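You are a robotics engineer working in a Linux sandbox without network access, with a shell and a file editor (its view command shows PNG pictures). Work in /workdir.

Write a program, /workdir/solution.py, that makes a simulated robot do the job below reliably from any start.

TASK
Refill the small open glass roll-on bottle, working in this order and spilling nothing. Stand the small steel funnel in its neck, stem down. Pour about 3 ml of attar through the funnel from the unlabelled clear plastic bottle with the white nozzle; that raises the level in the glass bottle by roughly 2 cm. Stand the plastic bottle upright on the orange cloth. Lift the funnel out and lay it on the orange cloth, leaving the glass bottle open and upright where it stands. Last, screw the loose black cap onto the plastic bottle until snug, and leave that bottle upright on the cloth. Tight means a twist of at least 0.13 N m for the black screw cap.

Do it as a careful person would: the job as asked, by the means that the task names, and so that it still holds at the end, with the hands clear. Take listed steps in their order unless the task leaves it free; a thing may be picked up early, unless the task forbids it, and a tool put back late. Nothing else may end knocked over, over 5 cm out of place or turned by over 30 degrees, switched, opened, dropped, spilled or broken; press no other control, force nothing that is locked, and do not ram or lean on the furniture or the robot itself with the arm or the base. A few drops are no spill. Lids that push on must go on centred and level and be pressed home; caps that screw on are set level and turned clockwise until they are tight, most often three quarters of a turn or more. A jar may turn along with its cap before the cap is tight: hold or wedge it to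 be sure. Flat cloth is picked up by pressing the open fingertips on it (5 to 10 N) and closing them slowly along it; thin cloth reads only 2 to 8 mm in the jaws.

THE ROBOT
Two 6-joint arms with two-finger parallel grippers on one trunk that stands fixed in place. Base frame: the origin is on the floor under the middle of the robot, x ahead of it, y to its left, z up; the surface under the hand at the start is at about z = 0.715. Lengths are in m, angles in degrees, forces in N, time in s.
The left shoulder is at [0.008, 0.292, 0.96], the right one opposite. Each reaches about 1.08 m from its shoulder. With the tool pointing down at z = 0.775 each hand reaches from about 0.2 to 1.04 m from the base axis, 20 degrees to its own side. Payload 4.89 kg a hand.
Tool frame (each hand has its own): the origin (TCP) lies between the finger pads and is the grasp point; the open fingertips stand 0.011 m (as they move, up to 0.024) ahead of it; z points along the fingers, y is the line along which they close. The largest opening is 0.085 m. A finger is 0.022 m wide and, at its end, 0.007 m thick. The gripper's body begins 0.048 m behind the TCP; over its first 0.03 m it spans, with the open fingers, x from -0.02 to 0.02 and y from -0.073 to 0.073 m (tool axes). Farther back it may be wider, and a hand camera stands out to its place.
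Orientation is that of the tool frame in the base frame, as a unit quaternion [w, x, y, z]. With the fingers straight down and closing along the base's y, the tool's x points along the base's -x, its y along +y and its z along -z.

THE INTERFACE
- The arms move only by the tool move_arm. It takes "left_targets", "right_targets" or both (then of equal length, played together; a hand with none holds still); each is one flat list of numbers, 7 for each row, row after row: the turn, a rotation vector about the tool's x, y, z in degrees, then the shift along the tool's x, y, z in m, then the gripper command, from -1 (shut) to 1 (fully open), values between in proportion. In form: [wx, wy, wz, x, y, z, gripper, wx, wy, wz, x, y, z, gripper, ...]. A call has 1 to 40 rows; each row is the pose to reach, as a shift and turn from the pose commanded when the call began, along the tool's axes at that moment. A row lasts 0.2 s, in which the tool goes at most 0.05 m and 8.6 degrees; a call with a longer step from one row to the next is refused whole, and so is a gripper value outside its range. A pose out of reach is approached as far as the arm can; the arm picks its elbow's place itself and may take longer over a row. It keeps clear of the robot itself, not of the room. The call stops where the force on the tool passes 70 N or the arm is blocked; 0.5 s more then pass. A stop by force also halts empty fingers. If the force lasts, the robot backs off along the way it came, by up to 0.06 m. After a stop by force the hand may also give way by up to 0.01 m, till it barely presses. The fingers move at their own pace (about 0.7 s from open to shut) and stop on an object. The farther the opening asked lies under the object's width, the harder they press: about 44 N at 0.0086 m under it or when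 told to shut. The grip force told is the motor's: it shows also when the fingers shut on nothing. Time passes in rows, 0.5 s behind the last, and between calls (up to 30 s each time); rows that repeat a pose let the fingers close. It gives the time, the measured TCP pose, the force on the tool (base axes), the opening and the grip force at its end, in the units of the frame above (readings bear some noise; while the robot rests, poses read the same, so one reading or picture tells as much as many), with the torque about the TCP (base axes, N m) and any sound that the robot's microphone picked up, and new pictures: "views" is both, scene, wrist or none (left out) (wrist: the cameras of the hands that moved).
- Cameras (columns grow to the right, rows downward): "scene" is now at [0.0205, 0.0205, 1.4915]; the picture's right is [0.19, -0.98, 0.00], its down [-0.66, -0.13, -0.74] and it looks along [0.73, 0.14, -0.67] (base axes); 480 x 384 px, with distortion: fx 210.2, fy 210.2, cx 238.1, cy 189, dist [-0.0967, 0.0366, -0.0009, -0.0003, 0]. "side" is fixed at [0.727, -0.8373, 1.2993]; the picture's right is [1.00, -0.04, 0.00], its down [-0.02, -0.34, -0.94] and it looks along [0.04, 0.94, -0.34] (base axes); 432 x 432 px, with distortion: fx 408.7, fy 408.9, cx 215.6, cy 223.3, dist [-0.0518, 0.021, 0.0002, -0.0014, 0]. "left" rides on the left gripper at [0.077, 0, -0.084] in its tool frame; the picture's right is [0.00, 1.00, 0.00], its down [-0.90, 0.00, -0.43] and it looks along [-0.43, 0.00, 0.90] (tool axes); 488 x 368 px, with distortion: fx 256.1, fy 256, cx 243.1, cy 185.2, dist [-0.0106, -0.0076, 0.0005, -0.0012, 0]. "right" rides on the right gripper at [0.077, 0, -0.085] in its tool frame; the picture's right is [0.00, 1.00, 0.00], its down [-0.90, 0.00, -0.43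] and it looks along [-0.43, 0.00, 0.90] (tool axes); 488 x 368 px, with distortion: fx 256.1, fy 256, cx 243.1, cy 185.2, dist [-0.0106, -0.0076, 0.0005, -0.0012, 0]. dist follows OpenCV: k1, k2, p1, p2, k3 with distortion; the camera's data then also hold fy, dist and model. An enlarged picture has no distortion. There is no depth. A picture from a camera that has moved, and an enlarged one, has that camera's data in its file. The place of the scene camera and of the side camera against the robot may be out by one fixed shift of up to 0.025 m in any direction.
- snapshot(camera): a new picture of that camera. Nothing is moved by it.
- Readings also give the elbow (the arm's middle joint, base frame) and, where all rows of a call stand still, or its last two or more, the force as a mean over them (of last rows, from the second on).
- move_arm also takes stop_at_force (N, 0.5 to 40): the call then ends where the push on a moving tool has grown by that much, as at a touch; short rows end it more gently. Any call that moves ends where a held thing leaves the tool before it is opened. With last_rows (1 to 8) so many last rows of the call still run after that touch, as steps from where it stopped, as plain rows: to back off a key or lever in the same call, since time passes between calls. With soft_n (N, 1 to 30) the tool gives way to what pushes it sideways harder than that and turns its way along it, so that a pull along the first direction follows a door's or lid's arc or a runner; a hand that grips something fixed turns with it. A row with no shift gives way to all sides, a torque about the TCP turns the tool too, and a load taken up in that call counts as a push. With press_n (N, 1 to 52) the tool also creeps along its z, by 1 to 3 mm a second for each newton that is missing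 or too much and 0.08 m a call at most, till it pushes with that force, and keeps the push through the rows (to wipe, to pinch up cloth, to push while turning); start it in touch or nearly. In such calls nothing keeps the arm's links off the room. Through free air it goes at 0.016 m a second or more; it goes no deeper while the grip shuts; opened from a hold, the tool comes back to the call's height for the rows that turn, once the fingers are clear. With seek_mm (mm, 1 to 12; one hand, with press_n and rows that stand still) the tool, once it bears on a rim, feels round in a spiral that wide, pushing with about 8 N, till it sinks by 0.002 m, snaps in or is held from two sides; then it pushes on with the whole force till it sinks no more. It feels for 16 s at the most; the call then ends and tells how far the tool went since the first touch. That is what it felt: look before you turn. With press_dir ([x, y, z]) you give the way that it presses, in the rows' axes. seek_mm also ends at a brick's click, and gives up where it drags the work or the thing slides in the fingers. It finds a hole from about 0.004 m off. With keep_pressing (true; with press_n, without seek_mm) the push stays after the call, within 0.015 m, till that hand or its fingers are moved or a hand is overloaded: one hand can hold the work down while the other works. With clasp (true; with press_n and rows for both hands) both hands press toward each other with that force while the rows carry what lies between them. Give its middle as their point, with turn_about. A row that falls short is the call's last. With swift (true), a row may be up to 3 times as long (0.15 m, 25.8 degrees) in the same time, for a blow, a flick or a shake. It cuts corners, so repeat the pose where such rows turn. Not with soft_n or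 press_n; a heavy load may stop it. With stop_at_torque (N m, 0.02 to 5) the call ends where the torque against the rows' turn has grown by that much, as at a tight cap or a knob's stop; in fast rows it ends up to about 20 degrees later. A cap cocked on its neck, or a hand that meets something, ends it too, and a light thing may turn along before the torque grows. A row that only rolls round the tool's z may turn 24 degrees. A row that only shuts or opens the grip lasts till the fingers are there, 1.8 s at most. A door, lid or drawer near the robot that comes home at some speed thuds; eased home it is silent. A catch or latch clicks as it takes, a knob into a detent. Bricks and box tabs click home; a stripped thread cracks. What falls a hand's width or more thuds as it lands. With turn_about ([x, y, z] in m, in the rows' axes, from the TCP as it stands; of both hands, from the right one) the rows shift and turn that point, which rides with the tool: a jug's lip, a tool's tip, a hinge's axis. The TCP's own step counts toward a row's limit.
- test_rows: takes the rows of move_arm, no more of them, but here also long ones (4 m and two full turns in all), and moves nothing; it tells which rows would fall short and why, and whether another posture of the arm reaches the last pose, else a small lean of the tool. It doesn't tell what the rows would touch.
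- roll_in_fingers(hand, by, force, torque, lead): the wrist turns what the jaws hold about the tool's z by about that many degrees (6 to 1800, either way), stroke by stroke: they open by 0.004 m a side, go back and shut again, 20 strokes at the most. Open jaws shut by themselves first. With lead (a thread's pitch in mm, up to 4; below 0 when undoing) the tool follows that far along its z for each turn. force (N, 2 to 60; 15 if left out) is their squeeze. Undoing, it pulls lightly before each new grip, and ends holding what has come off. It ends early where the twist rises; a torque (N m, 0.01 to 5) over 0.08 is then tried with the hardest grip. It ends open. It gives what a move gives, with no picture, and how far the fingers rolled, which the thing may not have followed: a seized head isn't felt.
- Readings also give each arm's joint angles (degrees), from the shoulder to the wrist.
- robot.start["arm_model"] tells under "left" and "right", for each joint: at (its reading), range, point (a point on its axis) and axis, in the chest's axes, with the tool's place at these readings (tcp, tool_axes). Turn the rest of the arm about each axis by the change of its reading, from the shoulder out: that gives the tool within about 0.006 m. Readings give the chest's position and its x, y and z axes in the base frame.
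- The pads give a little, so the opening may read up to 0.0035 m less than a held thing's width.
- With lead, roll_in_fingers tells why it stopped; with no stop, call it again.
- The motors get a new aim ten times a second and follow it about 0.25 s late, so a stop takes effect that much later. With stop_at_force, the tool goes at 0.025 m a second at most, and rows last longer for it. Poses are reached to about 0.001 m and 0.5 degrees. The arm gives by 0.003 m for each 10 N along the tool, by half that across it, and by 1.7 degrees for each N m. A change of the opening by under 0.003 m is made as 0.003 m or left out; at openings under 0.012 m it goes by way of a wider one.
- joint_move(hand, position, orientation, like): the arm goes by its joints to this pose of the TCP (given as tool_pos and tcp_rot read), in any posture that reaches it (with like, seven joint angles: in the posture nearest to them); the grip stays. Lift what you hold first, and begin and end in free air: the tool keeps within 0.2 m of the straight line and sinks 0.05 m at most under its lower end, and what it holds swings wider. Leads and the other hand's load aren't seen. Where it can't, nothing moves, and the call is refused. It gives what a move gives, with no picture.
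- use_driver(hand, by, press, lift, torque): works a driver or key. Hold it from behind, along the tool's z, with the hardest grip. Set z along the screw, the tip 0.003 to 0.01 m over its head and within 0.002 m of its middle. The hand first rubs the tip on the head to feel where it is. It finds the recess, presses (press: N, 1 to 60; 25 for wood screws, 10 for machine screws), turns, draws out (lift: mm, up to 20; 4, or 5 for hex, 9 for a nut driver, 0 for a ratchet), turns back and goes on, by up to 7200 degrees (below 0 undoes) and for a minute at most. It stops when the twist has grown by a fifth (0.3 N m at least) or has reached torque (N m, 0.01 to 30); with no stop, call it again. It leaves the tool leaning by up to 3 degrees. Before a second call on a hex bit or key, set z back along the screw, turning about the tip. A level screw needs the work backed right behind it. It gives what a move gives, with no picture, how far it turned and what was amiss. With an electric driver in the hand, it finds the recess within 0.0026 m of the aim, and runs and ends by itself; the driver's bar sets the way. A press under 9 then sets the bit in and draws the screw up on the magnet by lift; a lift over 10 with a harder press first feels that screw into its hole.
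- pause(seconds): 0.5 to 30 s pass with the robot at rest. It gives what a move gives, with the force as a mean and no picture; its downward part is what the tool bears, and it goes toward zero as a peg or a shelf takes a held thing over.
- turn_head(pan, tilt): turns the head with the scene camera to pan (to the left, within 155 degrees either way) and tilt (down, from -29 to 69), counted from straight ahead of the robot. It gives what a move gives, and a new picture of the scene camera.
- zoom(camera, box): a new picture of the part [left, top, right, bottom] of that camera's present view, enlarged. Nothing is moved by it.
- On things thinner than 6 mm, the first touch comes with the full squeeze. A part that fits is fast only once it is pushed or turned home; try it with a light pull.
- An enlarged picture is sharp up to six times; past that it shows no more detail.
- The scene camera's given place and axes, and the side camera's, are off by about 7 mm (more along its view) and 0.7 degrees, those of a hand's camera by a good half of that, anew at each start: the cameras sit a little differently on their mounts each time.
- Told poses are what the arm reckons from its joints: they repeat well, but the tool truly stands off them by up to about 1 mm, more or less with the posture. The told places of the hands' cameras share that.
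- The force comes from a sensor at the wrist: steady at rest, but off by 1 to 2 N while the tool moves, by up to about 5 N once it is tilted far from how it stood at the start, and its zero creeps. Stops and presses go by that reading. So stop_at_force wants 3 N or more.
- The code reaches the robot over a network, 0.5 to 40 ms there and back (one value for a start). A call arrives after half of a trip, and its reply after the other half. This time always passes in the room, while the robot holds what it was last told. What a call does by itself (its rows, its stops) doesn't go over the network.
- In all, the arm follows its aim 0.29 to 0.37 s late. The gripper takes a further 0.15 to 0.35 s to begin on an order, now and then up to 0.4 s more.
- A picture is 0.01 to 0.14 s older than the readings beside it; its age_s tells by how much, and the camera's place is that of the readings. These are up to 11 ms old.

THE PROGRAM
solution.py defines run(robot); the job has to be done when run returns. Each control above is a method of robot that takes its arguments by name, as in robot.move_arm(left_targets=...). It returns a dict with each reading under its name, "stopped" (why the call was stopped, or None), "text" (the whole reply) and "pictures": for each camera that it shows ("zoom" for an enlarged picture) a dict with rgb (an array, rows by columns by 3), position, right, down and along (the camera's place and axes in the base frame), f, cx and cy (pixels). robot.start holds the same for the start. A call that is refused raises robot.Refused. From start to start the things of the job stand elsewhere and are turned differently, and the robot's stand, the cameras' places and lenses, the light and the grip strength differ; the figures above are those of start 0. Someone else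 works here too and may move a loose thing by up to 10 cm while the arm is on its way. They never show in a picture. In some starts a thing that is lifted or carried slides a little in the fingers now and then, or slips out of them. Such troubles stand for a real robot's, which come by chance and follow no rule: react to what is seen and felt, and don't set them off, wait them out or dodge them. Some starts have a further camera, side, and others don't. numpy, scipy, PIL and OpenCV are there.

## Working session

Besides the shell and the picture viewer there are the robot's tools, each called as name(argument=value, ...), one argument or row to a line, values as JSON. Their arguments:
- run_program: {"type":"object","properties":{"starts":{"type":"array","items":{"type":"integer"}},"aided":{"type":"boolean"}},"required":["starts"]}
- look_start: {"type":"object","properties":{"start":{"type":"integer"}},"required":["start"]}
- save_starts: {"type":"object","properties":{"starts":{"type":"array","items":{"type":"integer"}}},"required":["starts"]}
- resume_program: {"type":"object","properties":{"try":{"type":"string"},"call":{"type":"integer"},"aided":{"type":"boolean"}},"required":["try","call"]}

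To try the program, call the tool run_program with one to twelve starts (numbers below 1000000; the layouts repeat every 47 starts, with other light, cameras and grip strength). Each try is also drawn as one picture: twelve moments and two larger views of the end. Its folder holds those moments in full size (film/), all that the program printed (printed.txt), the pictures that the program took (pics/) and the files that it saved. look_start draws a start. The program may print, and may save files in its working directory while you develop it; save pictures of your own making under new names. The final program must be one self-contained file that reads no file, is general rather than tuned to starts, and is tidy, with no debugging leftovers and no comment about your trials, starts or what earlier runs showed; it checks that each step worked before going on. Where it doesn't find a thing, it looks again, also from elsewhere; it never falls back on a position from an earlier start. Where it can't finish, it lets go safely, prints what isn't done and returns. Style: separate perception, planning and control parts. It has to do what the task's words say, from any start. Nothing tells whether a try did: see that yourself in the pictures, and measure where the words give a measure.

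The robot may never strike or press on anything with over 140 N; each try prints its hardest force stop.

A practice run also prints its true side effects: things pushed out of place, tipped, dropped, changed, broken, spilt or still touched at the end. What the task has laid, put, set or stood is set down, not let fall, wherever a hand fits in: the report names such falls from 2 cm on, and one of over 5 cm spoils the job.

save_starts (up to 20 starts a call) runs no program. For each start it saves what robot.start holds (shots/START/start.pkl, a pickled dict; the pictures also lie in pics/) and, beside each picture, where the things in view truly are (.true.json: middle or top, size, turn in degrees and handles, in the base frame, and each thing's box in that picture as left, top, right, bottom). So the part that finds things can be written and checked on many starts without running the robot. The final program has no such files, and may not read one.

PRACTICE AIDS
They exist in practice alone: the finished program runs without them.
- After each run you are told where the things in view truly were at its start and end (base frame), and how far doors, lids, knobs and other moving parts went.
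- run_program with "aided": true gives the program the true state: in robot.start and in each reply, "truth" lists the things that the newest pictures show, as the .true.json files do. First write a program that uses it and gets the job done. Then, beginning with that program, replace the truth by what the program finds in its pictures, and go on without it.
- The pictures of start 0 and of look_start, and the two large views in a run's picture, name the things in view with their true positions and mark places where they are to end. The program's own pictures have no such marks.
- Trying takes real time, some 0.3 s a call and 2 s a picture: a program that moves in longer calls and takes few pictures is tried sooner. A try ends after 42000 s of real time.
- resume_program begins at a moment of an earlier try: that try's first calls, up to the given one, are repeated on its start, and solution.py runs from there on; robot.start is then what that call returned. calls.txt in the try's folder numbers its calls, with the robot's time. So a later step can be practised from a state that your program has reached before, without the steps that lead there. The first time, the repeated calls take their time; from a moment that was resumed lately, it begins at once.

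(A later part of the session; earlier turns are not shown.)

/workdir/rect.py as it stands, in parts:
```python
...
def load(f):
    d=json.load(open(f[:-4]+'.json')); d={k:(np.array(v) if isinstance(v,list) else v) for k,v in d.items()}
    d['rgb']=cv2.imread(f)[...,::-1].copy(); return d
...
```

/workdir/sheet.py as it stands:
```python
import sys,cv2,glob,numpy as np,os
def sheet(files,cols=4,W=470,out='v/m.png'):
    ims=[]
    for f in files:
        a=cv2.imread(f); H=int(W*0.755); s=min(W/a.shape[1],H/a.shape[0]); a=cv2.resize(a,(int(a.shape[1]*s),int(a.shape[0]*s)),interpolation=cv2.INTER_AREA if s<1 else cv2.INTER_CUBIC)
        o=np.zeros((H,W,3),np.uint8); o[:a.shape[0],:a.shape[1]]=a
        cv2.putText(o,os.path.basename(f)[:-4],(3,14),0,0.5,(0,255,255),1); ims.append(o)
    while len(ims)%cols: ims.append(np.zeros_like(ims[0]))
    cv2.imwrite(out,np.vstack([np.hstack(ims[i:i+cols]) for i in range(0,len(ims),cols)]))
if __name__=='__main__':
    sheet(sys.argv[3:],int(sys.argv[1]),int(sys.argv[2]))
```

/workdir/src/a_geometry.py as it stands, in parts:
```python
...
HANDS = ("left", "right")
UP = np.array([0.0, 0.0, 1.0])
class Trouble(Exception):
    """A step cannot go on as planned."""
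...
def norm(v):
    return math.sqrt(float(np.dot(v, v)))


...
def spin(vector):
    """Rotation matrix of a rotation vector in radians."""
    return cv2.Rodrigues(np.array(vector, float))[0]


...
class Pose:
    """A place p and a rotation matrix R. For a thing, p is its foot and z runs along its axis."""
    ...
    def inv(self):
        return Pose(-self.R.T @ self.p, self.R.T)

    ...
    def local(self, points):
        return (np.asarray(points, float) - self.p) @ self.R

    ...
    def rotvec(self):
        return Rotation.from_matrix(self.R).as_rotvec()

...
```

View /workdir/v/m.png

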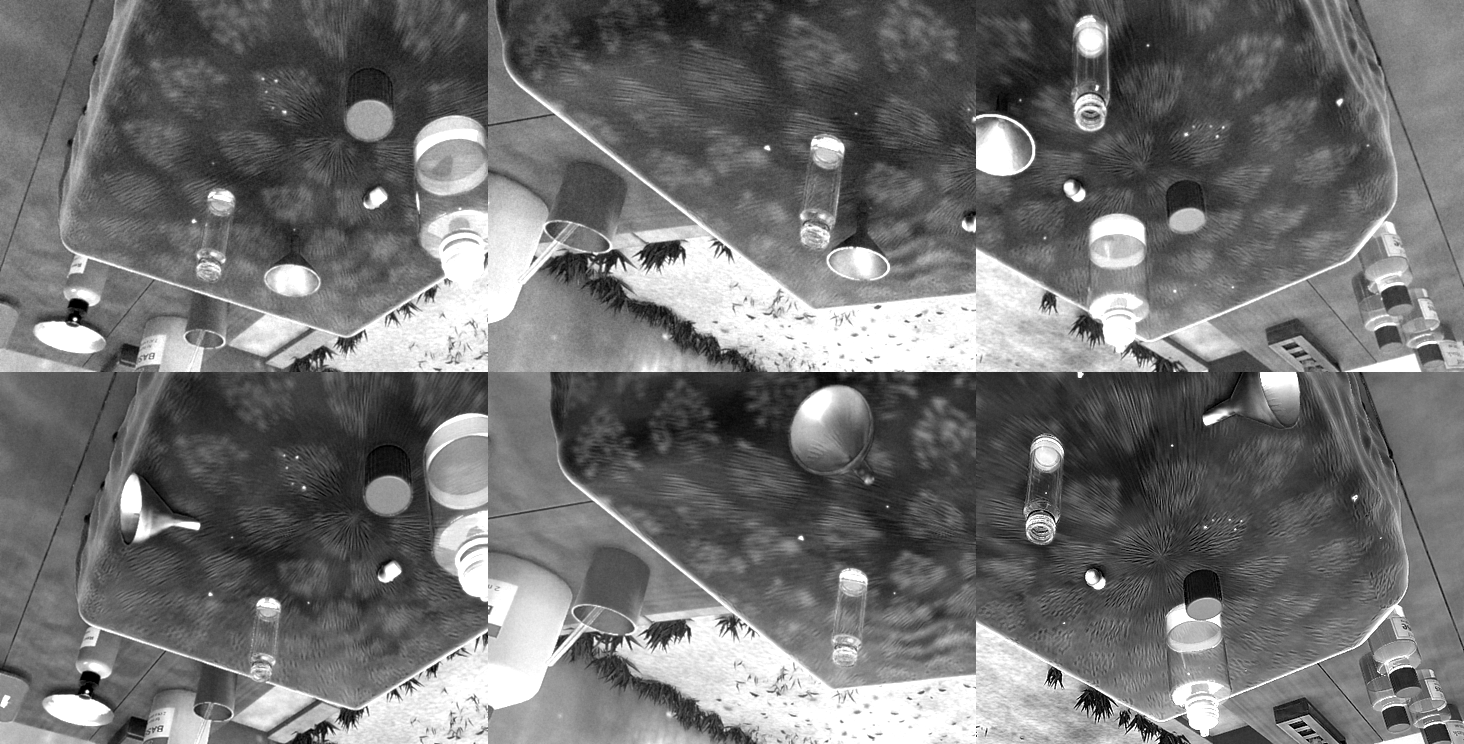

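```bash
cd /workdir && python - <<'E'
import pickle, json, glob,os,numpy as np
for s in range(47):
    th={}
    for f in glob.glob(f'shots/{s}/pics/*.true.json'):
        for t in json.load(open(f))['things']: th.setdefault(t['name'],t)
    C=np.array(th['orange cloth']['top'])
    o=f"{s} C{int(C[0]*1000)},{int(C[1]*1000)}"
    for k,n in (('F','small steel funnel'),('G','roll-on bottle'),('P','plain plastic bottle')):
        if n in th:
            d=(np.array(th[n]['centre'])-C)*1000; o+=f" {k}{d[0]:.0f},{d[1]:.0f}"+(f"t{th[n]['tilt']}" if th[n]['tilt'] else '')
    print(o,end=' | ' if s%2==0 else '\n')
E
```

```text
0 C975,-45 F6,-80 G-57,-76 P30,54 | 1 C925,5 F31,-169t1 G-72,-85 P37,50
2 C925,-45 F103,-6 G-73,69 P-56,132 | 3 C925,-45 F-77,-42 G-24,-82 P44,88
4 C925,5 F68,-15 G-83,-36 P-41,138 | 5 C925,55 F44,50 G-87,-23 P-13,143
6 C925,5 F-76,-77 G-55,-19 P29,147 | 7 C875,5 F52,-59 G-70,39 P36,139
8 C975,-45 F-15,-143 G-86,67 P-31,119 | 9 C925,55 F94,-94 G-77,-49 P43,60
10 C925,55 F-86,-145 G-76,64 P-25,165t1 | 11 C925,5 F86,-41 G-85,118 P-16,156t2
12 C975,55 F-107,-132t1 G13,54 P49,130 | 13 C925,-45 F26,-159 G-54,-4 P19,106
14 C875,-45 F-97,58 G-66,-7 P2,131 | 15 C975,55 F-51,-36 G5,70 P30,155t4
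16 C975,5 F-97,-99t1 G-49,-10 P-26,135 | 17 C925,-45 F8,-150 G-61,-67 P-29,122
18 C925,5 F-116,-55t71 G-22,-94 P-5,85 | 19 C925,5 F68,-145 G-74,52 P-46,109
20 C925,55 F95,-48 G-70,-21 P4,149 | 21 C975,5 F-53,-133 G-76,17 P2,113
22 C925,55 F60,-126 G-54,-43 P49,61 | 23 C925,-45 F-33,-124 G-67,-47 P42,119
24 C975,5 F-93,-168t1 G-79,41 P-22,126 | 25 C975,-45 F-89,-75 G-92,-12t3 P42,63
26 C925,5 F97,99 G-56,-36 P21,101 | 27 C925,55 F-57,-72 G-63,-9 P-44,112
28 C975,55 F71,-123 G-53,2 P-20,168t2 | 29 C925,5 F-102,-80t1 G-53,10 P29,85
30 C925,5 F91,-153 G-85,-30 P-24,158t2 | 31 C875,55 F58,-117 G-78,85 P33,108
32 C975,-45 F86,-165t1 G-76,6 P-29,118 | 33 C925,5 F70,-84 G-76,-47 P-49,113
34 C975,5 F-11,-156 G-21,-48 P50,103 | 35 C925,55 F86,10 G-89,-43 P-45,118
36 C925,5 F84,6 G-84,-17 P36,102 | 37 C875,-45 F14,-108 G-41,-39 P34,83
38 C925,-45 F85,-56 G-79,34 P29,169t4 | 39 C925,-45 F-59,-45 G-29,97 P23,165t3
40 C875,5 F62,-140 G-70,-20 P6,135 | 41 C925,5 F100,-95 G-86,59 P-50,167t1
42 C875,-45 F63,106 G-71,-50 P-52,108 | 43 C875,55 F89,-20 G-44,105 P49,125
44 C925,5 F21,-152 G-30,-6 P-3,115 | 45 C925,55 F85,-112 G-52,-95 P22,93
46 C875,55 F77,-100 G-41,-1 P7,123 | 
```

run_program(
  starts=[2,10,11,12,14,15,25,26,28,32,39,42],
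  aided=true,
)

```text
start 2: the program ran to its end; ended at 29 s after 24 calls; force stops 0; side effects: none; picture: runs/016_start2/film.png
truly, at the start (base frame, m): small steel funnel middle [1.028, -0.051, 0.865], turned 47.0 degrees; roll-on bottle middle [0.852, 0.024, 0.878], turned 179.0 degrees; cloth-covered stand middle [0.921, -0.037, 0.78], turned -90.0 degrees; plain plastic bottle middle [0.869, 0.087, 0.891], turned -7.0 degrees; orange cloth top [0.925, -0.045, 0.845], turned -90.0 degrees; white nozzle middle [0.869, 0.087, 0.937], turned -7.0 degrees
truly, at the end (base frame, m): small steel funnel middle [1.028, -0.051, 0.865], turned 47.0 degrees; roll-on bottle middle [0.852, 0.024, 0.878], turned 179.0 degrees; cloth-covered stand middle [0.921, -0.037, 0.78], turned -90.0 degrees; plain plastic bottle middle [0.869, 0.087, 0.891], turned -7.0 degrees; orange cloth top [0.925, -0.045, 0.845], turned -90.0 degrees; roller plug middle [0.945, -0.051, 0.851], turned 136.0 degrees; black screw cap middle [0.893, 0.006, 0.858], turned -90.0 degrees; white nozzle middle [0.869, 0.087, 0.937], turned -7.0 degrees; atomiser button middle [0.84, -0.44, 0.813], slid to -0.0 (shut 0.0, open 0.006); rose water atomiser middle [0.84, -0.44, 0.758], turned -90.0 degrees; tester card middle [0.62, -0.19, 0.715], turned -86.0 degrees; tester card middle [0.63, -0.29, 0.715], turned -95.0 degrees; glass stirring rod middle [0.99, -0.455, 0.775], turned -90.0 degrees; oil pump middle [0.976, -0.565, 0.904], slid to -0.0 (shut 0.0, open 0.013); steel tumbler middle [0.99, -0.44, 0.75], turned -90.0 degrees
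truly, parts that move: syringe plunger slides from 0 (shut) to 58 (open) mm: -0 at the start, -0 to -0 on the way, -0 at the end; atomiser button slides from 0 (shut) to 6 (open) mm: -0 at the start, -0 to -0 on the way, -0 at the end; oil pump slides from 0 (shut) to 13 (open) mm: -0 at the start, -0 to -0 on the way, -0 at the end
16

start 10: the program ran to its end; ended at 29 s after 24 calls; force stops 0; side effects: none; picture: runs/016_start10/film.png
truly, at the start (base frame, m): small steel funnel middle [0.839, -0.09, 0.865], turned -117.0 degrees; roll-on bottle middle [0.849, 0.119, 0.878], turned 72.0 degrees; cloth-covered stand middle [0.921, 0.063, 0.78], turned -90.0 degrees; plain plastic bottle middle [0.9, 0.22, 0.89], turned -107.0 degrees; orange cloth top [0.925, 0.055, 0.845], turned -90.0 degrees
truly, at the end (base frame, m): small steel funnel middle [0.839, -0.09, 0.865], turned -117.0 degrees; roll-on bottle middle [0.849, 0.119, 0.878], turned 72.0 degrees; cloth-covered stand middle [0.921, 0.063, 0.78], turned -90.0 degrees; plain plastic bottle middle [0.9, 0.22, 0.89], turned -107.0 degrees; orange cloth top [0.925, 0.055, 0.845], turned -90.0 degrees; roller plug middle [0.945, 0.049, 0.851], turned 136.0 degrees; black screw cap middle [0.893, 0.106, 0.858], turned -90.0 degrees; white nozzle middle [0.9, 0.221, 0.936], turned -107.0 degrees; atomiser button middle [0.84, -0.34, 0.813], slid to -0.0 (shut 0.0, open 0.006); tester card middle [0.62, -0.09, 0.715], turned -86.0 degrees; rose water atomiser middle [0.84, -0.34, 0.758], turned -90.0 degrees; tester card middle [0.63, -0.19, 0.715], turned -95.0 degrees; glass stirring rod middle [0.99, -0.355, 0.775], turned -90.0 degrees
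truly, parts that move: syringe plunger slides from 0 (shut) to 58 (open) mm: -0 at the start, -0 to -0 on the way, -0 at the end; atomiser button slides from 0 (shut) to 6 (open) mm: -0 at the start, -0 to -0 on the way, -0 at the end
16

start 11: the program ran to its end; ended at 29 s after 24 calls; force stops 0; side effects: none; picture: runs/016_start11/film.png
truly, at the start (base frame, m): small steel funnel middle [1.011, -0.036, 0.865], turned 79.0 degrees; roll-on bottle middle [0.84, 0.123, 0.878], turned 82.0 degrees; cloth-covered stand middle [0.921, 0.013, 0.78], turned -90.0 degrees; plain plastic bottle middle [0.909, 0.161, 0.891], turned 41.0 degrees; orange cloth top [0.925, 0.005, 0.845], turned -90.0 degrees; tester card middle [0.63, -0.24, 0.715], turned -95.0 degrees; tester card middle [0.62, -0.14, 0.715], turned -86.0 degrees
truly, at the end (base frame, m): small steel funnel middle [1.011, -0.036, 0.865], turned 79.0 degrees; roll-on bottle middle [0.84, 0.123, 0.878], turned 82.0 degrees; cloth-covered stand middle [0.921, 0.013, 0.78], turned -90.0 degrees; plain plastic bottle middle [0.909, 0.161, 0.891], turned 41.0 degrees; orange cloth top [0.925, 0.005, 0.845], turned -90.0 degrees; roller plug middle [0.945, -0.001, 0.851], turned 136.0 degrees; black screw cap middle [0.893, 0.056, 0.858], turned -90.0 degrees; white nozzle middle [0.909, 0.163, 0.937], turned 41.0 degrees; atomiser button middle [0.84, -0.39, 0.813], slid to -0.0 (shut 0.0, open 0.006); tester card middle [0.62, -0.14, 0.715], turned -86.0 degrees; rose water atomiser middle [0.84, -0.39, 0.758], turned -90.0 degrees; tester card middle [0.63, -0.24, 0.715], turned -95.0 degrees; glass stirring rod middle [0.99, -0.405, 0.775], turned -90.0 degrees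; oil pump middle [0.976, -0.515, 0.904], slid to -0.0 (shut 0.0, open 0.013); steel tumbler middle [0.99, -0.39, 0.75], turned -90.0 degrees
truly, parts that move: syringe plunger slides from 0 (shut) to 58 (open) mm: -0 at the start, -0 to -0 on the way, -0 at the end; atomiser button slides from 0 (shut) to 6 (open) mm: -0 at the start, -0 to -0 on the way, -0 at the end; oil pump slides from 0 (shut) to 13 (open) mm: -0 at the start, -0 to -0 on the way, -0 at the end
16

start 12: the program ran to its end; ended at 32 s after 24 calls; force stops 0; side effects: none; picture: runs/016_start12/film.png
truly, at the start (base frame, m): small steel funnel middle [0.868, -0.077, 0.863], turned -63.0 degrees; roll-on bottle middle [0.988, 0.109, 0.878], turned 119.0 degrees; cloth-covered stand middle [0.971, 0.063, 0.78], turned -90.0 degrees; plain plastic bottle middle [1.024, 0.185, 0.891], turned 135.0 degrees; orange cloth top [0.975, 0.055, 0.845], turned -90.0 degrees
truly, at the end (base frame, m): small steel funnel middle [0.868, -0.077, 0.863], turned -63.0 degrees; roll-on bottle middle [0.988, 0.109, 0.878], turned 119.0 degrees; cloth-covered stand middle [0.971, 0.063, 0.78], turned -90.0 degrees; plain plastic bottle middle [1.024, 0.185, 0.891], turned 135.0 degrees; orange cloth top [0.975, 0.055, 0.845], turned -90.0 degrees; roller plug middle [0.995, 0.049, 0.851], turned 136.0 degrees; black screw cap middle [0.943, 0.107, 0.858], turned -90.0 degrees; white nozzle middle [1.024, 0.185, 0.937], turned 135.0 degrees; atomiser button middle [0.89, -0.34, 0.813], slid to -0.0 (shut 0.0, open 0.006); tester card middle [0.67, -0.09, 0.715], turned -86.0 degrees; rose water atomiser middle [0.89, -0.34, 0.758], turned -90.0 degrees; tester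 card middle [0.68, -0.19, 0.715], turned -95.0 degrees
truly, parts that move: syringe plunger slides from 0 (shut) to 58 (open) mm: -0 at the start, -0 to -0 on the way, -0 at the end; atomiser button slides from 0 (shut) to 6 (open) mm: -0 at the start, -0 to -0 on the way, -0 at the end
16

start 14: the program ran to its end; ended at 28 s after 24 calls; force stops 0; side effects: none; picture: runs/016_start14/film.png
truly, at the start (base frame, m): small steel funnel middle [0.778, 0.013, 0.865], turned 123.0 degrees; roll-on bottle middle [0.809, -0.052, 0.878], turned 100.0 degrees; cloth-covered stand middle [0.871, -0.037, 0.78], turned -90.0 degrees; plain plastic bottle middle [0.877, 0.086, 0.891], turned -149.0 degrees; orange cloth top [0.875, -0.045, 0.845], turned -90.0 degrees; black screw cap middle [0.77, 0.33, 0.808], turned -87.0 degrees; gold cap middle [0.55, 0.352, 0.73], turned -90.0 degrees; roller plug middle [0.555, 0.25, 0.725], turned 107.0 degrees; roller plug middle [0.564, 0.272, 0.725], turned 40.0 degrees; roller plug middle [0.587, 0.273, 0.725], turned 81.0 degrees; gold cap middle [0.575, 0.36, 0.73], turned -90.0 degrees; roller plug middle [0.596, 0.249, 0.725], turned 14.0 degrees; gold cap middle [0.6, 0.352, 0.73], turned -90.0 degrees; gold cap middle [0.56, 0.381, 0.73], turned -90.0 degrees; steel plug dish middle [0.575, 0.255, 0.723], turned -90.0 degrees; gold cap middle [0.59, 0.381, 0.73], turned -90.0 degrees
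truly, at the end (base frame, m): small steel funnel middle [0.778, 0.013, 0.865], turned 123.0 degrees; roll-on bottle middle [0.809, -0.052, 0.878], turned 100.0 degrees; cloth-covered stand middle [0.871, -0.037, 0.78], turned -90.0 degrees; plain plastic bottle middle [0.877, 0.086, 0.891], turned -149.0 degrees; orange cloth top [0.875, -0.045, 0.845], turned -90.0 degrees; roller plug middle [0.895, -0.051, 0.851], turned 136.0 degrees; black screw cap middle [0.843, 0.006, 0.858], turned -90.0 degrees; white nozzle middle [0.877, 0.086, 0.937], turned -149.0 degrees; atomiser button middle [0.79, -0.44, 0.813], slid to -0.0 (shut 0.0, open 0.006); rose water atomiser middle [0.79, -0.44, 0.758], turned -90.0 degrees; tester card middle [0.57, -0.19, 0.715], turned -86.0 degrees; tester card middle [0.58, -0.29, 0.715], turned -95.0 degrees; steel tumbler middle [0.94, -0.44, 0.75], turned -90.0 degrees; oil pump middle [0.926, -0.565, 0.904], slid to -0.0 (shut 0.0, open 0.013)
truly, parts that move: syringe plunger slides from 0 (shut) to 58 (open) mm: -0 at the start, -0 to -0 on the way, -0 at the end; atomiser button slides from 0 (shut) to 6 (open) mm: -0 at the start, -0 to -0 on the way, -0 at the end; oil pump slides from 0 (shut) to 13 (open) mm: -0 at the start, -0 to -0 on the way, -0 at the end
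16

start 15: the program ran to its end; ended at 32 s after 24 calls; force stops 0; side effects: none; picture: runs/016_start15/film.png
truly, at the start (base frame, m): small steel funnel middle [0.924, 0.019, 0.865], turned -52.0 degrees; roll-on bottle middle [0.98, 0.125, 0.878], turned -80.0 degrees; cloth-covered stand middle [0.971, 0.063, 0.78], turned -90.0 degrees; plain plastic bottle middle [1.005, 0.21, 0.891], turned -35.0 degrees; orange cloth top [0.975, 0.055, 0.845], turned -90.0 degrees
truly, at the end (base frame, m): small steel funnel middle [0.924, 0.019, 0.865], turned -52.0 degrees; roll-on bottle middle [0.98, 0.125, 0.878], turned -80.0 degrees; cloth-covered stand middle [0.971, 0.063, 0.78], turned -90.0 degrees; plain plastic bottle middle [1.005, 0.21, 0.891], turned -35.0 degrees; orange cloth top [0.975, 0.055, 0.845], turned -90.0 degrees; roller plug middle [0.995, 0.049, 0.851], turned 136.0 degrees; black screw cap middle [0.943, 0.106, 0.858], turned -90.0 degrees; white nozzle middle [1.005, 0.214, 0.936], turned -35.0 degrees; atomiser button middle [0.89, -0.34, 0.813], slid to -0.0 (shut 0.0, open 0.006); tester card middle [0.67, -0.09, 0.715], turned -86.0 degrees; rose water atomiser middle [0.89, -0.34, 0.758], turned -90.0 degrees; tester card middle [0.68, -0.19, 0.715], turned -95.0 degrees; glass stirring rod middle [1.04, -0.355, 0.775], turned -90.0 degrees; oil pump middle [1.026, -0.465, 0.904], slid to -0.0 (shut 0.0, open 0.013); steel tumbler middle [1.04, -0.34, 0.75], turned -90.0 degrees; small glass beaker middle [0.69, -0.33, 0.744], turned -90.0 degrees
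truly, parts that move: syringe plunger slides from 0 (shut) to 58 (open) mm: -0 at the start, -0 to -0 on the way, -0 at the end; atomiser button slides from 0 (shut) to 6 (open) mm: -0 at the start, -0 to -0 on the way, -0 at the end; oil pump slides from 0 (shut) to 13 (open) mm: -0 at the start, -0 to -0 on the way, -0 at the end
16

start 25: the program ran to its end; ended at 30 s after 24 calls; force stops 0; side effects: none; picture: runs/016_start25/film.png
truly, at the start (base frame, m): small steel funnel middle [0.886, -0.12, 0.865], turned 68.0 degrees; roll-on bottle middle [0.883, -0.057, 0.878], turned -159.0 degrees; cloth-covered stand middle [0.971, -0.037, 0.78], turned -90.0 degrees; plain plastic bottle middle [1.017, 0.018, 0.891], turned 33.0 degrees; orange cloth top [0.975, -0.045, 0.845], turned -90.0 degrees
truly, at the end (base frame, m): small steel funnel middle [0.886, -0.12, 0.865], turned 68.0 degrees; roll-on bottle middle [0.883, -0.057, 0.878], turned -159.0 degrees; cloth-covered stand middle [0.971, -0.037, 0.78], turned -90.0 degrees; plain plastic bottle middle [1.017, 0.018, 0.891], turned 33.0 degrees; orange cloth top [0.975, -0.045, 0.845], turned -90.0 degrees; white nozzle middle [1.017, 0.018, 0.937], turned 33.0 degrees; roller plug middle [0.995, -0.051, 0.851], turned 136.0 degrees; black screw cap middle [0.943, 0.006, 0.858], turned -90.0 degrees; rose water atomiser middle [0.89, -0.44, 0.758], turned -90.0 degrees; tester card middle [0.67, -0.19, 0.715], turned -86.0 degrees; tester card middle [0.68, -0.29, 0.715], turned -95.0 degrees; glass stirring rod middle [1.04, -0.455, 0.775], turned -90.0 degrees; oil pump middle [1.026, -0.565, 0.904], slid to -0.0 (shut 0.0, open 0.013); steel tumbler middle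 [1.04, -0.44, 0.75], turned -90.0 degrees
truly, parts that move: syringe plunger slides from 0 (shut) to 58 (open) mm: -0 at the start, -0 to -0 on the way, -0 at the end; oil pump slides from 0 (shut) to 13 (open) mm: -0 at the start, -0 to -0 on the way, -0 at the end
16

start 26: the program ran to its end; ended at 29 s after 24 calls; force stops 0; side effects: none; picture: runs/016_start26/film.png
truly, at the start (base frame, m): small steel funnel middle [1.022, 0.104, 0.865], turned 66.0 degrees; roll-on bottle middle [0.869, -0.031, 0.878], turned 38.0 degrees; cloth-covered stand middle [0.921, 0.013, 0.78], turned -90.0 degrees; plain plastic bottle middle [0.946, 0.106, 0.891], turned -104.0 degrees; orange cloth top [0.925, 0.005, 0.845], turned -90.0 degrees; roller plug middle [0.605, 0.3, 0.725], turned 107.0 degrees
truly, at the end (base frame, m): small steel funnel middle [1.022, 0.104, 0.865], turned 66.0 degrees; roll-on bottle middle [0.869, -0.031, 0.878], turned 38.0 degrees; cloth-covered stand middle [0.921, 0.013, 0.78], turned -90.0 degrees; plain plastic bottle middle [0.946, 0.106, 0.891], turned -104.0 degrees; orange cloth top [0.925, 0.005, 0.845], turned -90.0 degrees; roller plug middle [0.945, -0.001, 0.851], turned 136.0 degrees; black screw cap middle [0.893, 0.056, 0.858], turned -90.0 degrees; white nozzle middle [0.946, 0.106, 0.937], turned -104.0 degrees; atomiser button middle [0.84, -0.39, 0.813], slid to -0.0 (shut 0.0, open 0.006); tester card middle [0.62, -0.14, 0.715], turned -86.0 degrees; rose water atomiser middle [0.84, -0.39, 0.758], turned -90.0 degrees; tester card middle [0.63, -0.24, 0.715], turned -95.0 degrees
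truly, parts that move: syringe plunger slides from 0 (shut) to 58 (open) mm: -0 at the start, -0 to -0 on the way, -0 at the end; atomiser button slides from 0 (shut) to 6 (open) mm: -0 at the start, -0 to -0 on the way, -0 at the end
16

start 28: the program ran to its end; ended at 31 s after 24 calls; force stops 0; side effects: none; picture: runs/016_start28/film.png
truly, at the start (base frame, m): small steel funnel middle [1.046, -0.068, 0.865], turned 85.0 degrees; roll-on bottle middle [0.922, 0.057, 0.878], turned -148.0 degrees; cloth-covered stand middle [0.971, 0.063, 0.78], turned -90.0 degrees; plain plastic bottle middle [0.955, 0.223, 0.89], turned -33.0 degrees; orange cloth top [0.975, 0.055, 0.845], turned -90.0 degrees
truly, at the end (base frame, m): small steel funnel middle [1.046, -0.068, 0.865], turned 85.0 degrees; roll-on bottle middle [0.922, 0.057, 0.878], turned -148.0 degrees; cloth-covered stand middle [0.971, 0.063, 0.78], turned -90.0 degrees; plain plastic bottle middle [0.955, 0.223, 0.89], turned -33.0 degrees; orange cloth top [0.975, 0.055, 0.845], turned -90.0 degrees; roller plug middle [0.995, 0.049, 0.851], turned 136.0 degrees; black screw cap middle [0.943, 0.107, 0.858], turned -90.0 degrees; white nozzle middle [0.955, 0.224, 0.936], turned -33.0 degrees; atomiser button middle [0.89, -0.34, 0.813], slid to -0.0 (shut 0.0, open 0.006); rose water atomiser middle [0.89, -0.34, 0.758], turned -90.0 degrees; tester card middle [0.67, -0.09, 0.715], turned -86.0 degrees; tester card middle [0.68, -0.19, 0.715], turned -95.0 degrees; glass stirring rod middle [1.04, -0.355, 0.775], turned -90.0 degrees; oil pump middle [1.026, -0.465, 0.904], slid to -0.0 (shut 0.0, open 0.013); steel tumbler middle [1.04, -0.34, 0.75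], turned -90.0 degrees
truly, parts that move: syringe plunger slides from 0 (shut) to 58 (open) mm: -0 at the start, -0 to -0 on the way, -0 at the end; atomiser button slides from 0 (shut) to 6 (open) mm: -0 at the start, -0 to -0 on the way, -0 at the end; oil pump slides from 0 (shut) to 13 (open) mm: -0 at the start, -0 to -0 on the way, -0 at the end
16

start 32: the program ran to its end; ended at 31 s after 24 calls; force stops 0; side effects: none; picture: runs/016_start32/film.png
truly, at the start (base frame, m): small steel funnel middle [1.061, -0.21, 0.865], turned -43.0 degrees; roll-on bottle middle [0.899, -0.039, 0.878], turned 94.0 degrees; cloth-covered stand middle [0.971, -0.037, 0.78], turned -90.0 degrees; plain plastic bottle middle [0.946, 0.073, 0.891], turned 113.0 degrees; orange cloth top [0.975, -0.045, 0.845], turned -90.0 degrees
truly, at the end (base frame, m): small steel funnel middle [1.061, -0.21, 0.865], turned -43.0 degrees; roll-on bottle middle [0.899, -0.039, 0.878], turned 94.0 degrees; cloth-covered stand middle [0.971, -0.037, 0.78], turned -90.0 degrees; plain plastic bottle middle [0.946, 0.073, 0.891], turned 113.0 degrees; orange cloth top [0.975, -0.045, 0.845], turned -90.0 degrees; roller plug middle [0.995, -0.051, 0.851], turned 136.0 degrees; black screw cap middle [0.943, 0.006, 0.858], turned -90.0 degrees; white nozzle middle [0.946, 0.073, 0.937], turned 113.0 degrees; atomiser button middle [0.89, -0.44, 0.813], slid to -0.0 (shut 0.0, open 0.006); tester card middle [0.67, -0.19, 0.715], turned -86.0 degrees; rose water atomiser middle [0.89, -0.44, 0.758], turned -90.0 degrees; tester card middle [0.68, -0.29, 0.715], turned -95.0 degrees; glass stirring rod middle [1.04, -0.455, 0.775], turned -90.0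 degrees
truly, parts that move: syringe plunger slides from 0 (shut) to 58 (open) mm: -0 at the start, -0 to -0 on the way, -0 at the end; atomiser button slides from 0 (shut) to 6 (open) mm: -0 at the start, -0 to -0 on the way, -0 at the end
16

start 39: the program ran to its end; ended at 29 s after 24 calls; force stops 0; side effects: none; picture: runs/016_start39/film.png
truly, at the start (base frame, m): small steel funnel middle [0.866, -0.09, 0.865], turned 76.0 degrees; roll-on bottle middle [0.896, 0.052, 0.878], turned -140.0 degrees; cloth-covered stand middle [0.921, -0.037, 0.78], turned -90.0 degrees; plain plastic bottle middle [0.948, 0.12, 0.89], turned -173.0 degrees; orange cloth top [0.925, -0.045, 0.845], turned -90.0 degrees
truly, at the end (base frame, m): small steel funnel middle [0.866, -0.09, 0.865], turned 76.0 degrees; roll-on bottle middle [0.896, 0.052, 0.878], turned -140.0 degrees; cloth-covered stand middle [0.921, -0.037, 0.78], turned -90.0 degrees; plain plastic bottle middle [0.948, 0.12, 0.89], turned -173.0 degrees; orange cloth top [0.925, -0.045, 0.845], turned -90.0 degrees; roller plug middle [0.945, -0.051, 0.851], turned 136.0 degrees; black screw cap middle [0.893, 0.007, 0.858], turned -90.0 degrees; white nozzle middle [0.948, 0.123, 0.936], turned -173.0 degrees; atomiser button middle [0.84, -0.44, 0.813], slid to -0.0 (shut 0.0, open 0.006); tester card middle [0.62, -0.19, 0.715], turned -86.0 degrees; rose water atomiser middle [0.84, -0.44, 0.758], turned -90.0 degrees; tester card middle [0.63, -0.29, 0.715], turned -95.0 degrees; glass stirring rod middle [0.99, -0.455, 0.775], turned -90.0 degrees
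truly, parts that move: syringe plunger slides from 0 (shut) to 58 (open) mm: -0 at the start, -0 to -0 on the way, -0 at the end; atomiser button slides from 0 (shut) to 6 (open) mm: -0 at the start, -0 to -0 on the way, -0 at the end
16

start 42: the program ran to its end; ended at 29 s after 24 calls; force stops 0; side effects: none; picture: runs/016_start42/film.png
truly, at the start (base frame, m): small steel funnel middle [0.938, 0.061, 0.865], turned 1.0 degrees; roll-on bottle middle [0.804, -0.095, 0.878], turned 16.0 degrees; cloth-covered stand middle [0.871, -0.037, 0.78], turned -90.0 degrees; plain plastic bottle middle [0.823, 0.063, 0.891], turned -17.0 degrees; orange cloth top [0.875, -0.045, 0.845], turned -90.0 degrees
truly, at the end (base frame, m): small steel funnel middle [0.938, 0.061, 0.865], turned 1.0 degrees; roll-on bottle middle [0.804, -0.095, 0.878], turned 16.0 degrees; cloth-covered stand middle [0.871, -0.037, 0.78], turned -90.0 degrees; plain plastic bottle middle [0.823, 0.063, 0.891], turned -17.0 degrees; orange cloth top [0.875, -0.045, 0.845], turned -90.0 degrees; roller plug middle [0.895, -0.051, 0.851], turned 136.0 degrees; white nozzle middle [0.823, 0.063, 0.937], turned -17.0 degrees; black screw cap middle [0.843, 0.006, 0.858], turned -90.0 degrees; atomiser button middle [0.79, -0.44, 0.813], slid to -0.0 (shut 0.0, open 0.006); tester card middle [0.57, -0.19, 0.715], turned -86.0 degrees; rose water atomiser middle [0.79, -0.44, 0.758], turned -90.0 degrees; tester card middle [0.58, -0.29, 0.715], turned -95.0 degrees; glass stirring rod middle [0.94, -0.455, 0.775], turned -90.0 degrees; oil pump middle [0.926, -0.565, 0.904], slid to -0.0 (shut 0.0, open 0.013); steel tumbler middle [0.94, -0.44, 0.75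], turned -90.0 degrees; small glass beaker middle [0.59, -0.43, 0.744], turned -90.0 degrees
truly, parts that move: syringe plunger slides from 0 (shut) to 58 (open) mm: -0 at the start, -0 to -0 on the way, -0 at the end; atomiser button slides from 0 (shut) to 6 (open) mm: -0 at the start, -0 to -0 on the way, -0 at the end; oil pump slides from 0 (shut) to 13 (open) mm: -0 at the start, -0 to -0 on the way, -0 at the end
16
```

```bash
cd /workdir && python -c "
import cv2,scipy,numpy,sys; print(cv2.__version__,scipy.__version__,numpy.__version__,sys.version)
import pickle
d=pickle.load(open('shots/5/start.pkl','rb'))
print({k:(v if k!='rgb' else v.shape) for k,v in d['pictures']['left'].items()}); print(d['left_tcp_rot'],d['left_tool_pos'],type(d['left_tool_pos']), list(d.keys()))
S=pickle.load(open('runs/015_start0/survey.pkl','rb')); print({k:(v if k!='rgb' else v.shape) for k,v in S['views'][0]['pic'].items()})
" && python sheet.py 4 360 shots/{5,23}/pics/000_{scene,left,right}.png shots/14/pics/000_{scene,left}.png
```

```text
4.12.0 1.16.1 2.3.5 3.13.15 (main, Aug  5 2026, 12:25:43) [GCC 15.3.0]
{'position': array([0.4442, 0.3503, 1.2754]), 'right': array([ 2.e-04,  1.e+00, -6.e-04]), 'down': array([9.023e-01, 1.000e-04, 4.310e-01]), 'along': array([ 4.310e-01, -8.000e-04, -9.023e-01]), 'f': 256.1, 'cx': 243.1, 'cy': 185.2, 'fy': 256.0, 'dist': array([-0.0106, -0.0076,  0.0005, -0.0012,  0.    ]), 'model': 'radial', 'age_s': 0.055, 'rgb': (368, 488, 3)}
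[0.0, 0.0, 1.0, 0.0] [0.5199, 0.3503, 1.191] <class 'list'> ['stopped', 'text', 'time', 'left_tool_pos', 'left_tcp_rot', 'left_wrist_force', 'left_moment', 'left_opening', 'left_grip_force', 'left_joint angles', 'left_elbow', 'right_tool_pos', 'right_tcp_rot', 'right_wrist_force', 'right_moment', 'right_opening', 'right_grip_force', 'right_joint angles', 'right_elbow', 'chest position', 'chest axes', 'head pan, tilt', 'pictures', 'arm_model']
{'position': array([0.8192, 0.1522, 1.0996]), 'right': array([0.7663, 0.6425, 0.0039]), 'down': array([ 0.3091, -0.374 ,  0.8744]), 'along': array([ 0.5633, -0.6688, -0.4852]), 'f': 505.6, 'cx': 362.4, 'cy': 333.4, 'age_s': 0.035, 'rgb': (372, 488, 3)}
```

View /workdir/v/m.png

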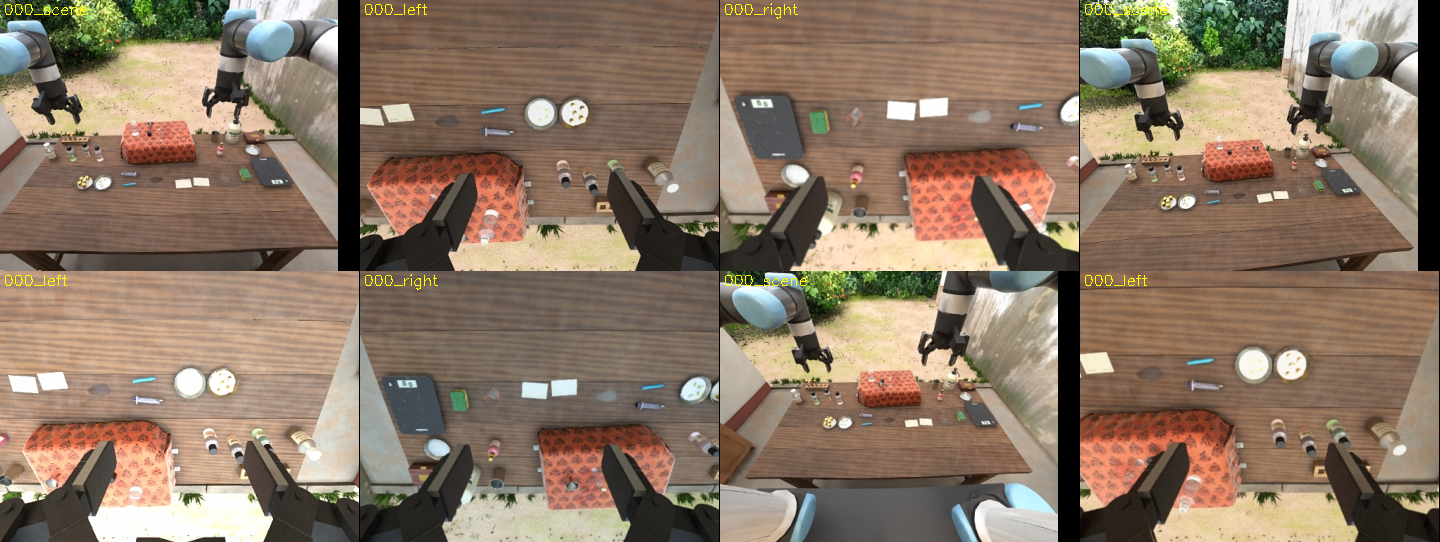

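```bash
cd /workdir && cat > src/b1_views.py <<'E'


# ======================================================================================
# Perception: pictures, the cloth and the hand cameras' true places
# ======================================================================================

TABLE = 0.715


def told_camera(picture):
    axes = np.column_stack([picture["right"], picture["down"], picture["along"]])
    return Pose(picture["position"], Rotation.from_matrix(axes).as_matrix())


def blur(image, sigma):
    return cv2.GaussianBlur(image, (0, 0), sigma)


def sample(image, pixels):
    pixels = np.ascontiguousarray(pixels, np.float32)
    return cv2.remap(image, pixels if pixels.ndim == 3 else pixels[None], None, cv2.INTER_LINEAR)


def gradients(image, sigma):
    smooth = blur(image, sigma)
    return cv2.Sobel(smooth, -1, 1, 0, scale=1 / 8), cv2.Sobel(smooth, -1, 0, 1, scale=1 / 8)


class View:
    """An undistorted picture, its camera, and the hands (pose and opening) that may hide things in it."""

    def __init__(self, picture, name, fix=Pose(np.zeros(3)), hands=()):
        self.rgb = picture["rgb"].astype(np.float32)
        self.K = np.array([[picture["f"], 0, picture["cx"]], [0, picture["f"], picture["cy"]], [0, 0, 1.0]])
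        self.size = np.array(self.rgb.shape[1::-1])
        self.name, self.hands = name, hands
        self.told = told_camera(picture)
        self.camera = self.told * fix
        self.fields = {}
        red, green, blue = cv2.split(blur(self.rgb, 1.5))
        self.orange = (red > 1.5 * green + 8) & (red > 1.6 * blue + 8)

    def project(self, points):
        v = self.camera.local(points) @ self.K.T
        return v[..., :2] / np.maximum(v[..., 2:], 1e-3)

    def rays(self, pixels):
        """Directions in the camera's own axes."""
        return np.column_stack([pixels, np.ones(len(pixels))]) @ np.linalg.inv(self.K).T

    def shows(self, points, margin=0.0):
        pixels = self.project(points)
        return np.all((pixels > margin) & (pixels < self.size - 1 - margin), -1)

    def pixel_size(self, point):
        return norm(point - self.camera.p) / self.K[0, 0]

    def cloth(self):
        """The orange of the cloth with its dark pattern filled in."""
        reach = int(0.02 * self.K[0, 0]) | 1
        return cv2.morphologyEx(self.orange.astype(np.uint8), cv2.MORPH_CLOSE, np.ones((reach, reach), np.uint8))

    def pattern(self):
        """The cloth's pattern at even contrast, with the cloth's mask as a second layer."""
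        if "pattern" not in self.fields:
            red, mask = self.rgb[..., 0], self.cloth().astype(np.float32)
            detail = blur(red, 0.8) - blur(red * mask, 10) / (blur(mask, 10) + 1e-3)
            self.fields["pattern"] = np.dstack([mask * detail / np.sqrt(blur(mask * detail ** 2, 10) + 25), mask])
        return self.fields["pattern"]


def hit_plane(camera, rays, height):
    rays = rays @ camera.R.T
    return camera.p + rays * ((height - camera.p[2]) / rays[:, 2:])


def plane_grid(middle, half, spacing):
    x, y = np.meshgrid(*(np.arange(-h, h, spacing) for h in half), indexing="ij")
    return middle + np.dstack([x, y, 0 * x])


def overhead(views, grid):
    """Pictures from one standpoint, laid flat on the grid: the pattern and the cloth's mask."""
    layers = sum(sample(view.pattern(), view.project(grid)) for view in views)
    return layers[..., 0] / np.maximum(layers[..., 1], 1), np.minimum(layers[..., 1], 1)


def spot_cloth(view):
    """A first guess at the cloth's place from one picture, or None."""
    count, _, stats, middles = cv2.connectedComponentsWithStats(view.cloth())
    if count < 2:
        return None
    best = 1 + np.argmax(stats[1:, cv2.CC_STAT_AREA])
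    place = hit_plane(view.camera, view.rays(middles[best:best + 1]), TABLE + 0.1)[0]
    return place if stats[best, cv2.CC_STAT_AREA] * view.pixel_size(place) ** 2 > 0.02 else None


def sweep_height(first, second, guess):
    """The height at which two standpoints agree best on the cloth's pattern."""
    def agreement(height):
        grid = plane_grid(np.array([guess[0], guess[1], height]), (0.2, 0.28), 0.002)
        a, b = (blur(overhead(views, grid)[0], 1.5) for views in (first, second))
        return cv2.matchTemplate(a, b[7:-7, 7:-7], cv2.TM_CCORR)[5:-5].max()
    return max(np.arange(TABLE, TABLE + 0.22, 0.005), key=agreement)


def match_pattern(first, second, grid, reach):
    """Places on the grid where two overhead pictures show the same bit of the cloth."""
    (a, mask_a), (b, mask_b) = first, second
    half, edge, pairs = 18, 18 + reach, []
    both = cv2.blur(mask_a * mask_b, (2 * half, 2 * half)) > 0.97
    for i, j in itertools.product(range(edge, a.shape[0] - edge, 30), range(edge, a.shape[1] - edge, 30)):
        if not both[i, j]:
            continue
        fit = cv2.matchTemplate(b[i - edge:i + edge + 1, j - edge:j + edge + 1],
                                a[i - half:i + half + 1, j - half:j + half + 1], cv2.TM_CCOEFF_NORMED)
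        u, v = np.unravel_index(fit.argmax(), fit.shape)
        if fit[u, v] > 0.75 and 0 < min(u, v) and max(u, v) < 2 * reach:
            shift = [k - reach + (p - q) / (2 * (p + q - 2 * fit[u, v]) - 1e-9)
                     for k, p, q in ((u, fit[u - 1, v], fit[u + 1, v]), (v, fit[u, v - 1], fit[u, v + 1]))]
            pairs.append([grid[i, j], grid[i, j] + np.append(shift, 0) * (grid[1, 1] - grid[0, 0])])
    return np.array(pairs).reshape(-1, 2, 3)


def calibrate(standpoints, middle):
    """Corrections to the hand cameras and the cloth's height that make all standpoints agree on the pattern."""
    def fixes(x):
        return {hand: Pose(0.004 * v[:3], spin(0.007 * v[3:])) for hand, v in zip(HANDS, x[:12].reshape(2, 6))}

    def misfit(x):
        fix, height = fixes(x), middle[2] + 0.02 * x[12]
        gaps = [np.subtract(*(hit_plane(view.told * fix[view.name], rays, height) for view, rays in match))[:, :2]
                for match in matches]
        return np.concatenate([np.vstack(gaps).ravel() / 0.0005, x])

    x = np.zeros(13)
    for spacing, reach in ((0.001, 24), (0.0007, 4)):
        grid = plane_grid(middle + 0.02 * x[12] * UP, (0.17, 0.26), spacing)
        flats = [(views[0], overhead(views, grid)) for views in standpoints]
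        matches = []
        for (a, first), (b, second) in itertools.combinations(flats, 2):
            pairs = match_pattern(first, second, grid, reach)
            matches.append([(a, a.camera.local(pairs[:, 0])), (b, b.camera.local(pairs[:, 1]))])
        if sum(len(match[0][1]) for match in matches) < 40:
            raise Trouble("the cloth's pattern could not be matched between the pictures")
        for loss in ("soft_l1", "cauchy"):
            x = least_squares(misfit, x, loss=loss).x
        for view in itertools.chain(*standpoints):
            view.camera = view.told * fixes(x)[view.name]
        if DEBUG: r = misfit(x)[:-13]; print(len(r) // 2, 'med', np.median(np.abs(r)).round(2) / 2, end='; ')
    return fixes(x), middle[2] + 0.02 * x[12]
E
cat > off.py <<'E'
import pickle,glob,time,sys,os
DEBUG=True
for f in sorted(glob.glob('src/[abc]*.py')): exec(compile(open(f).read(),f,'exec'))
def survey(s):
    f=glob.glob(f'runs/01[56]_start{s}/survey.pkl')[0]; S=pickle.load(open(f,'rb'))
    g={}
    for v in S['views']:
        g.setdefault((v['hand'],v['k']),[]).append(View(v['pic'],v['hand'],hands=[(Pose(*v['tool']),0.085)]))
    return S,list(g.values())
ALL=[0,18,2,10,11,12,14,15,25,26,28,32,39,42]
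E
cat > t1.py <<'E'
exec(open('off.py').read())
out={}
for s in ALL:
    S,st=survey(s); t=time.time()
    h=sweep_height(st[0],st[3],S['C']); t1=time.time()-t
    print(s,'sweep %.3f'%h,end=' ')
    fix,z=calibrate(st,np.append(S['C'][:2],h))
    print('z %.4f'%z,[ (np.round(fix[k].p*1000,1).tolist(),np.round(np.degrees(fix[k].rotvec()),2).tolist()) for k in HANDS],'%.1f %.1f'%(t1,time.time()-t))
    out[s]=({k:(v.p,v.R) for k,v in fix.items()},z)
pickle.dump(out,open('cal.pkl','wb'))
E
python t1.py
```

```text
0 sweep 0.825 413 med 0.515; 1011 med 0.5; z 0.8439 [([-1.6, -0.4, 10.0], [-0.67, -0.19, -0.25]), ([7.1, 1.7, -0.6], [-0.51, -0.11, 0.03])] 0.4 1.2
18 sweep 0.795 113 med 0.015; Traceback (most recent call last):
  File "/workdir/t1.py", line 7, in <module>
    fix,z=calibrate(st,np.append(S['C'][:2],h))
          ~~~~~~~~~^^^^^^^^^^^^^^^^^^^^^^^^^^^^
  File "src/b1_views.py", line 145, in calibrate
    raise Trouble("the cloth's pattern could not be matched between the pictures")
Trouble: the cloth's pattern could not be matched between the pictures
```

```bash
cd /workdir && cat > t2.py <<'E'
exec(open('off.py').read())
S,st=survey(18)
grid=plane_grid(S['C'],(0.17,0.26),0.0012)
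ims=[np.clip(overhead(v,grid)[0]*50+128,0,255).astype(np.uint8) for v in st]
cv2.imwrite('v/m.png',np.vstack([np.hstack(ims[:3]),np.hstack(ims[3:])]))
for h in np.arange(0.79,0.89,0.005):
    grid = plane_grid(np.array([*S['C'][:2], h]), (0.2, 0.28), 0.002)
    a, b = (blur(overhead(views, grid)[0], 1.5) for views in (st[0], st[3]))
    m=cv2.matchTemplate(a, b[10:-10, 10:-10], cv2.TM_CCORR); print('%.3f %d'%(h,m.max()),np.array(np.unravel_index(m.argmax(),m.shape))-10,end=' | ')
E
python t2.py
```

```text
0.790 4293 [  2 -10] | 0.795 4230 [ 2 -7] | 0.800 4077 [ 2 -4] | 0.805 3888 [ 2 -1] | 0.810 3709 [2 3] | 0.815 3567 [2 6] | 0.820 3393 [2 9] | 0.825 2473 [ 2 10] | 0.830 4544 [  4 -10] | 0.835 4304 [ 4 -6] | 0.840 4062 [ 4 -2] | 0.845 3814 [4 1] | 0.850 3626 [4 5] | 0.855 3423 [4 9] | 0.860 2916 [  6 -10] | 0.865 2749 [ 6 -6] | 0.870 2565 [ 6 -2] | 0.875 2419 [6 3] | 0.880 2268 [6 7] | 0.885 2036 [ 7 -9] | 
```

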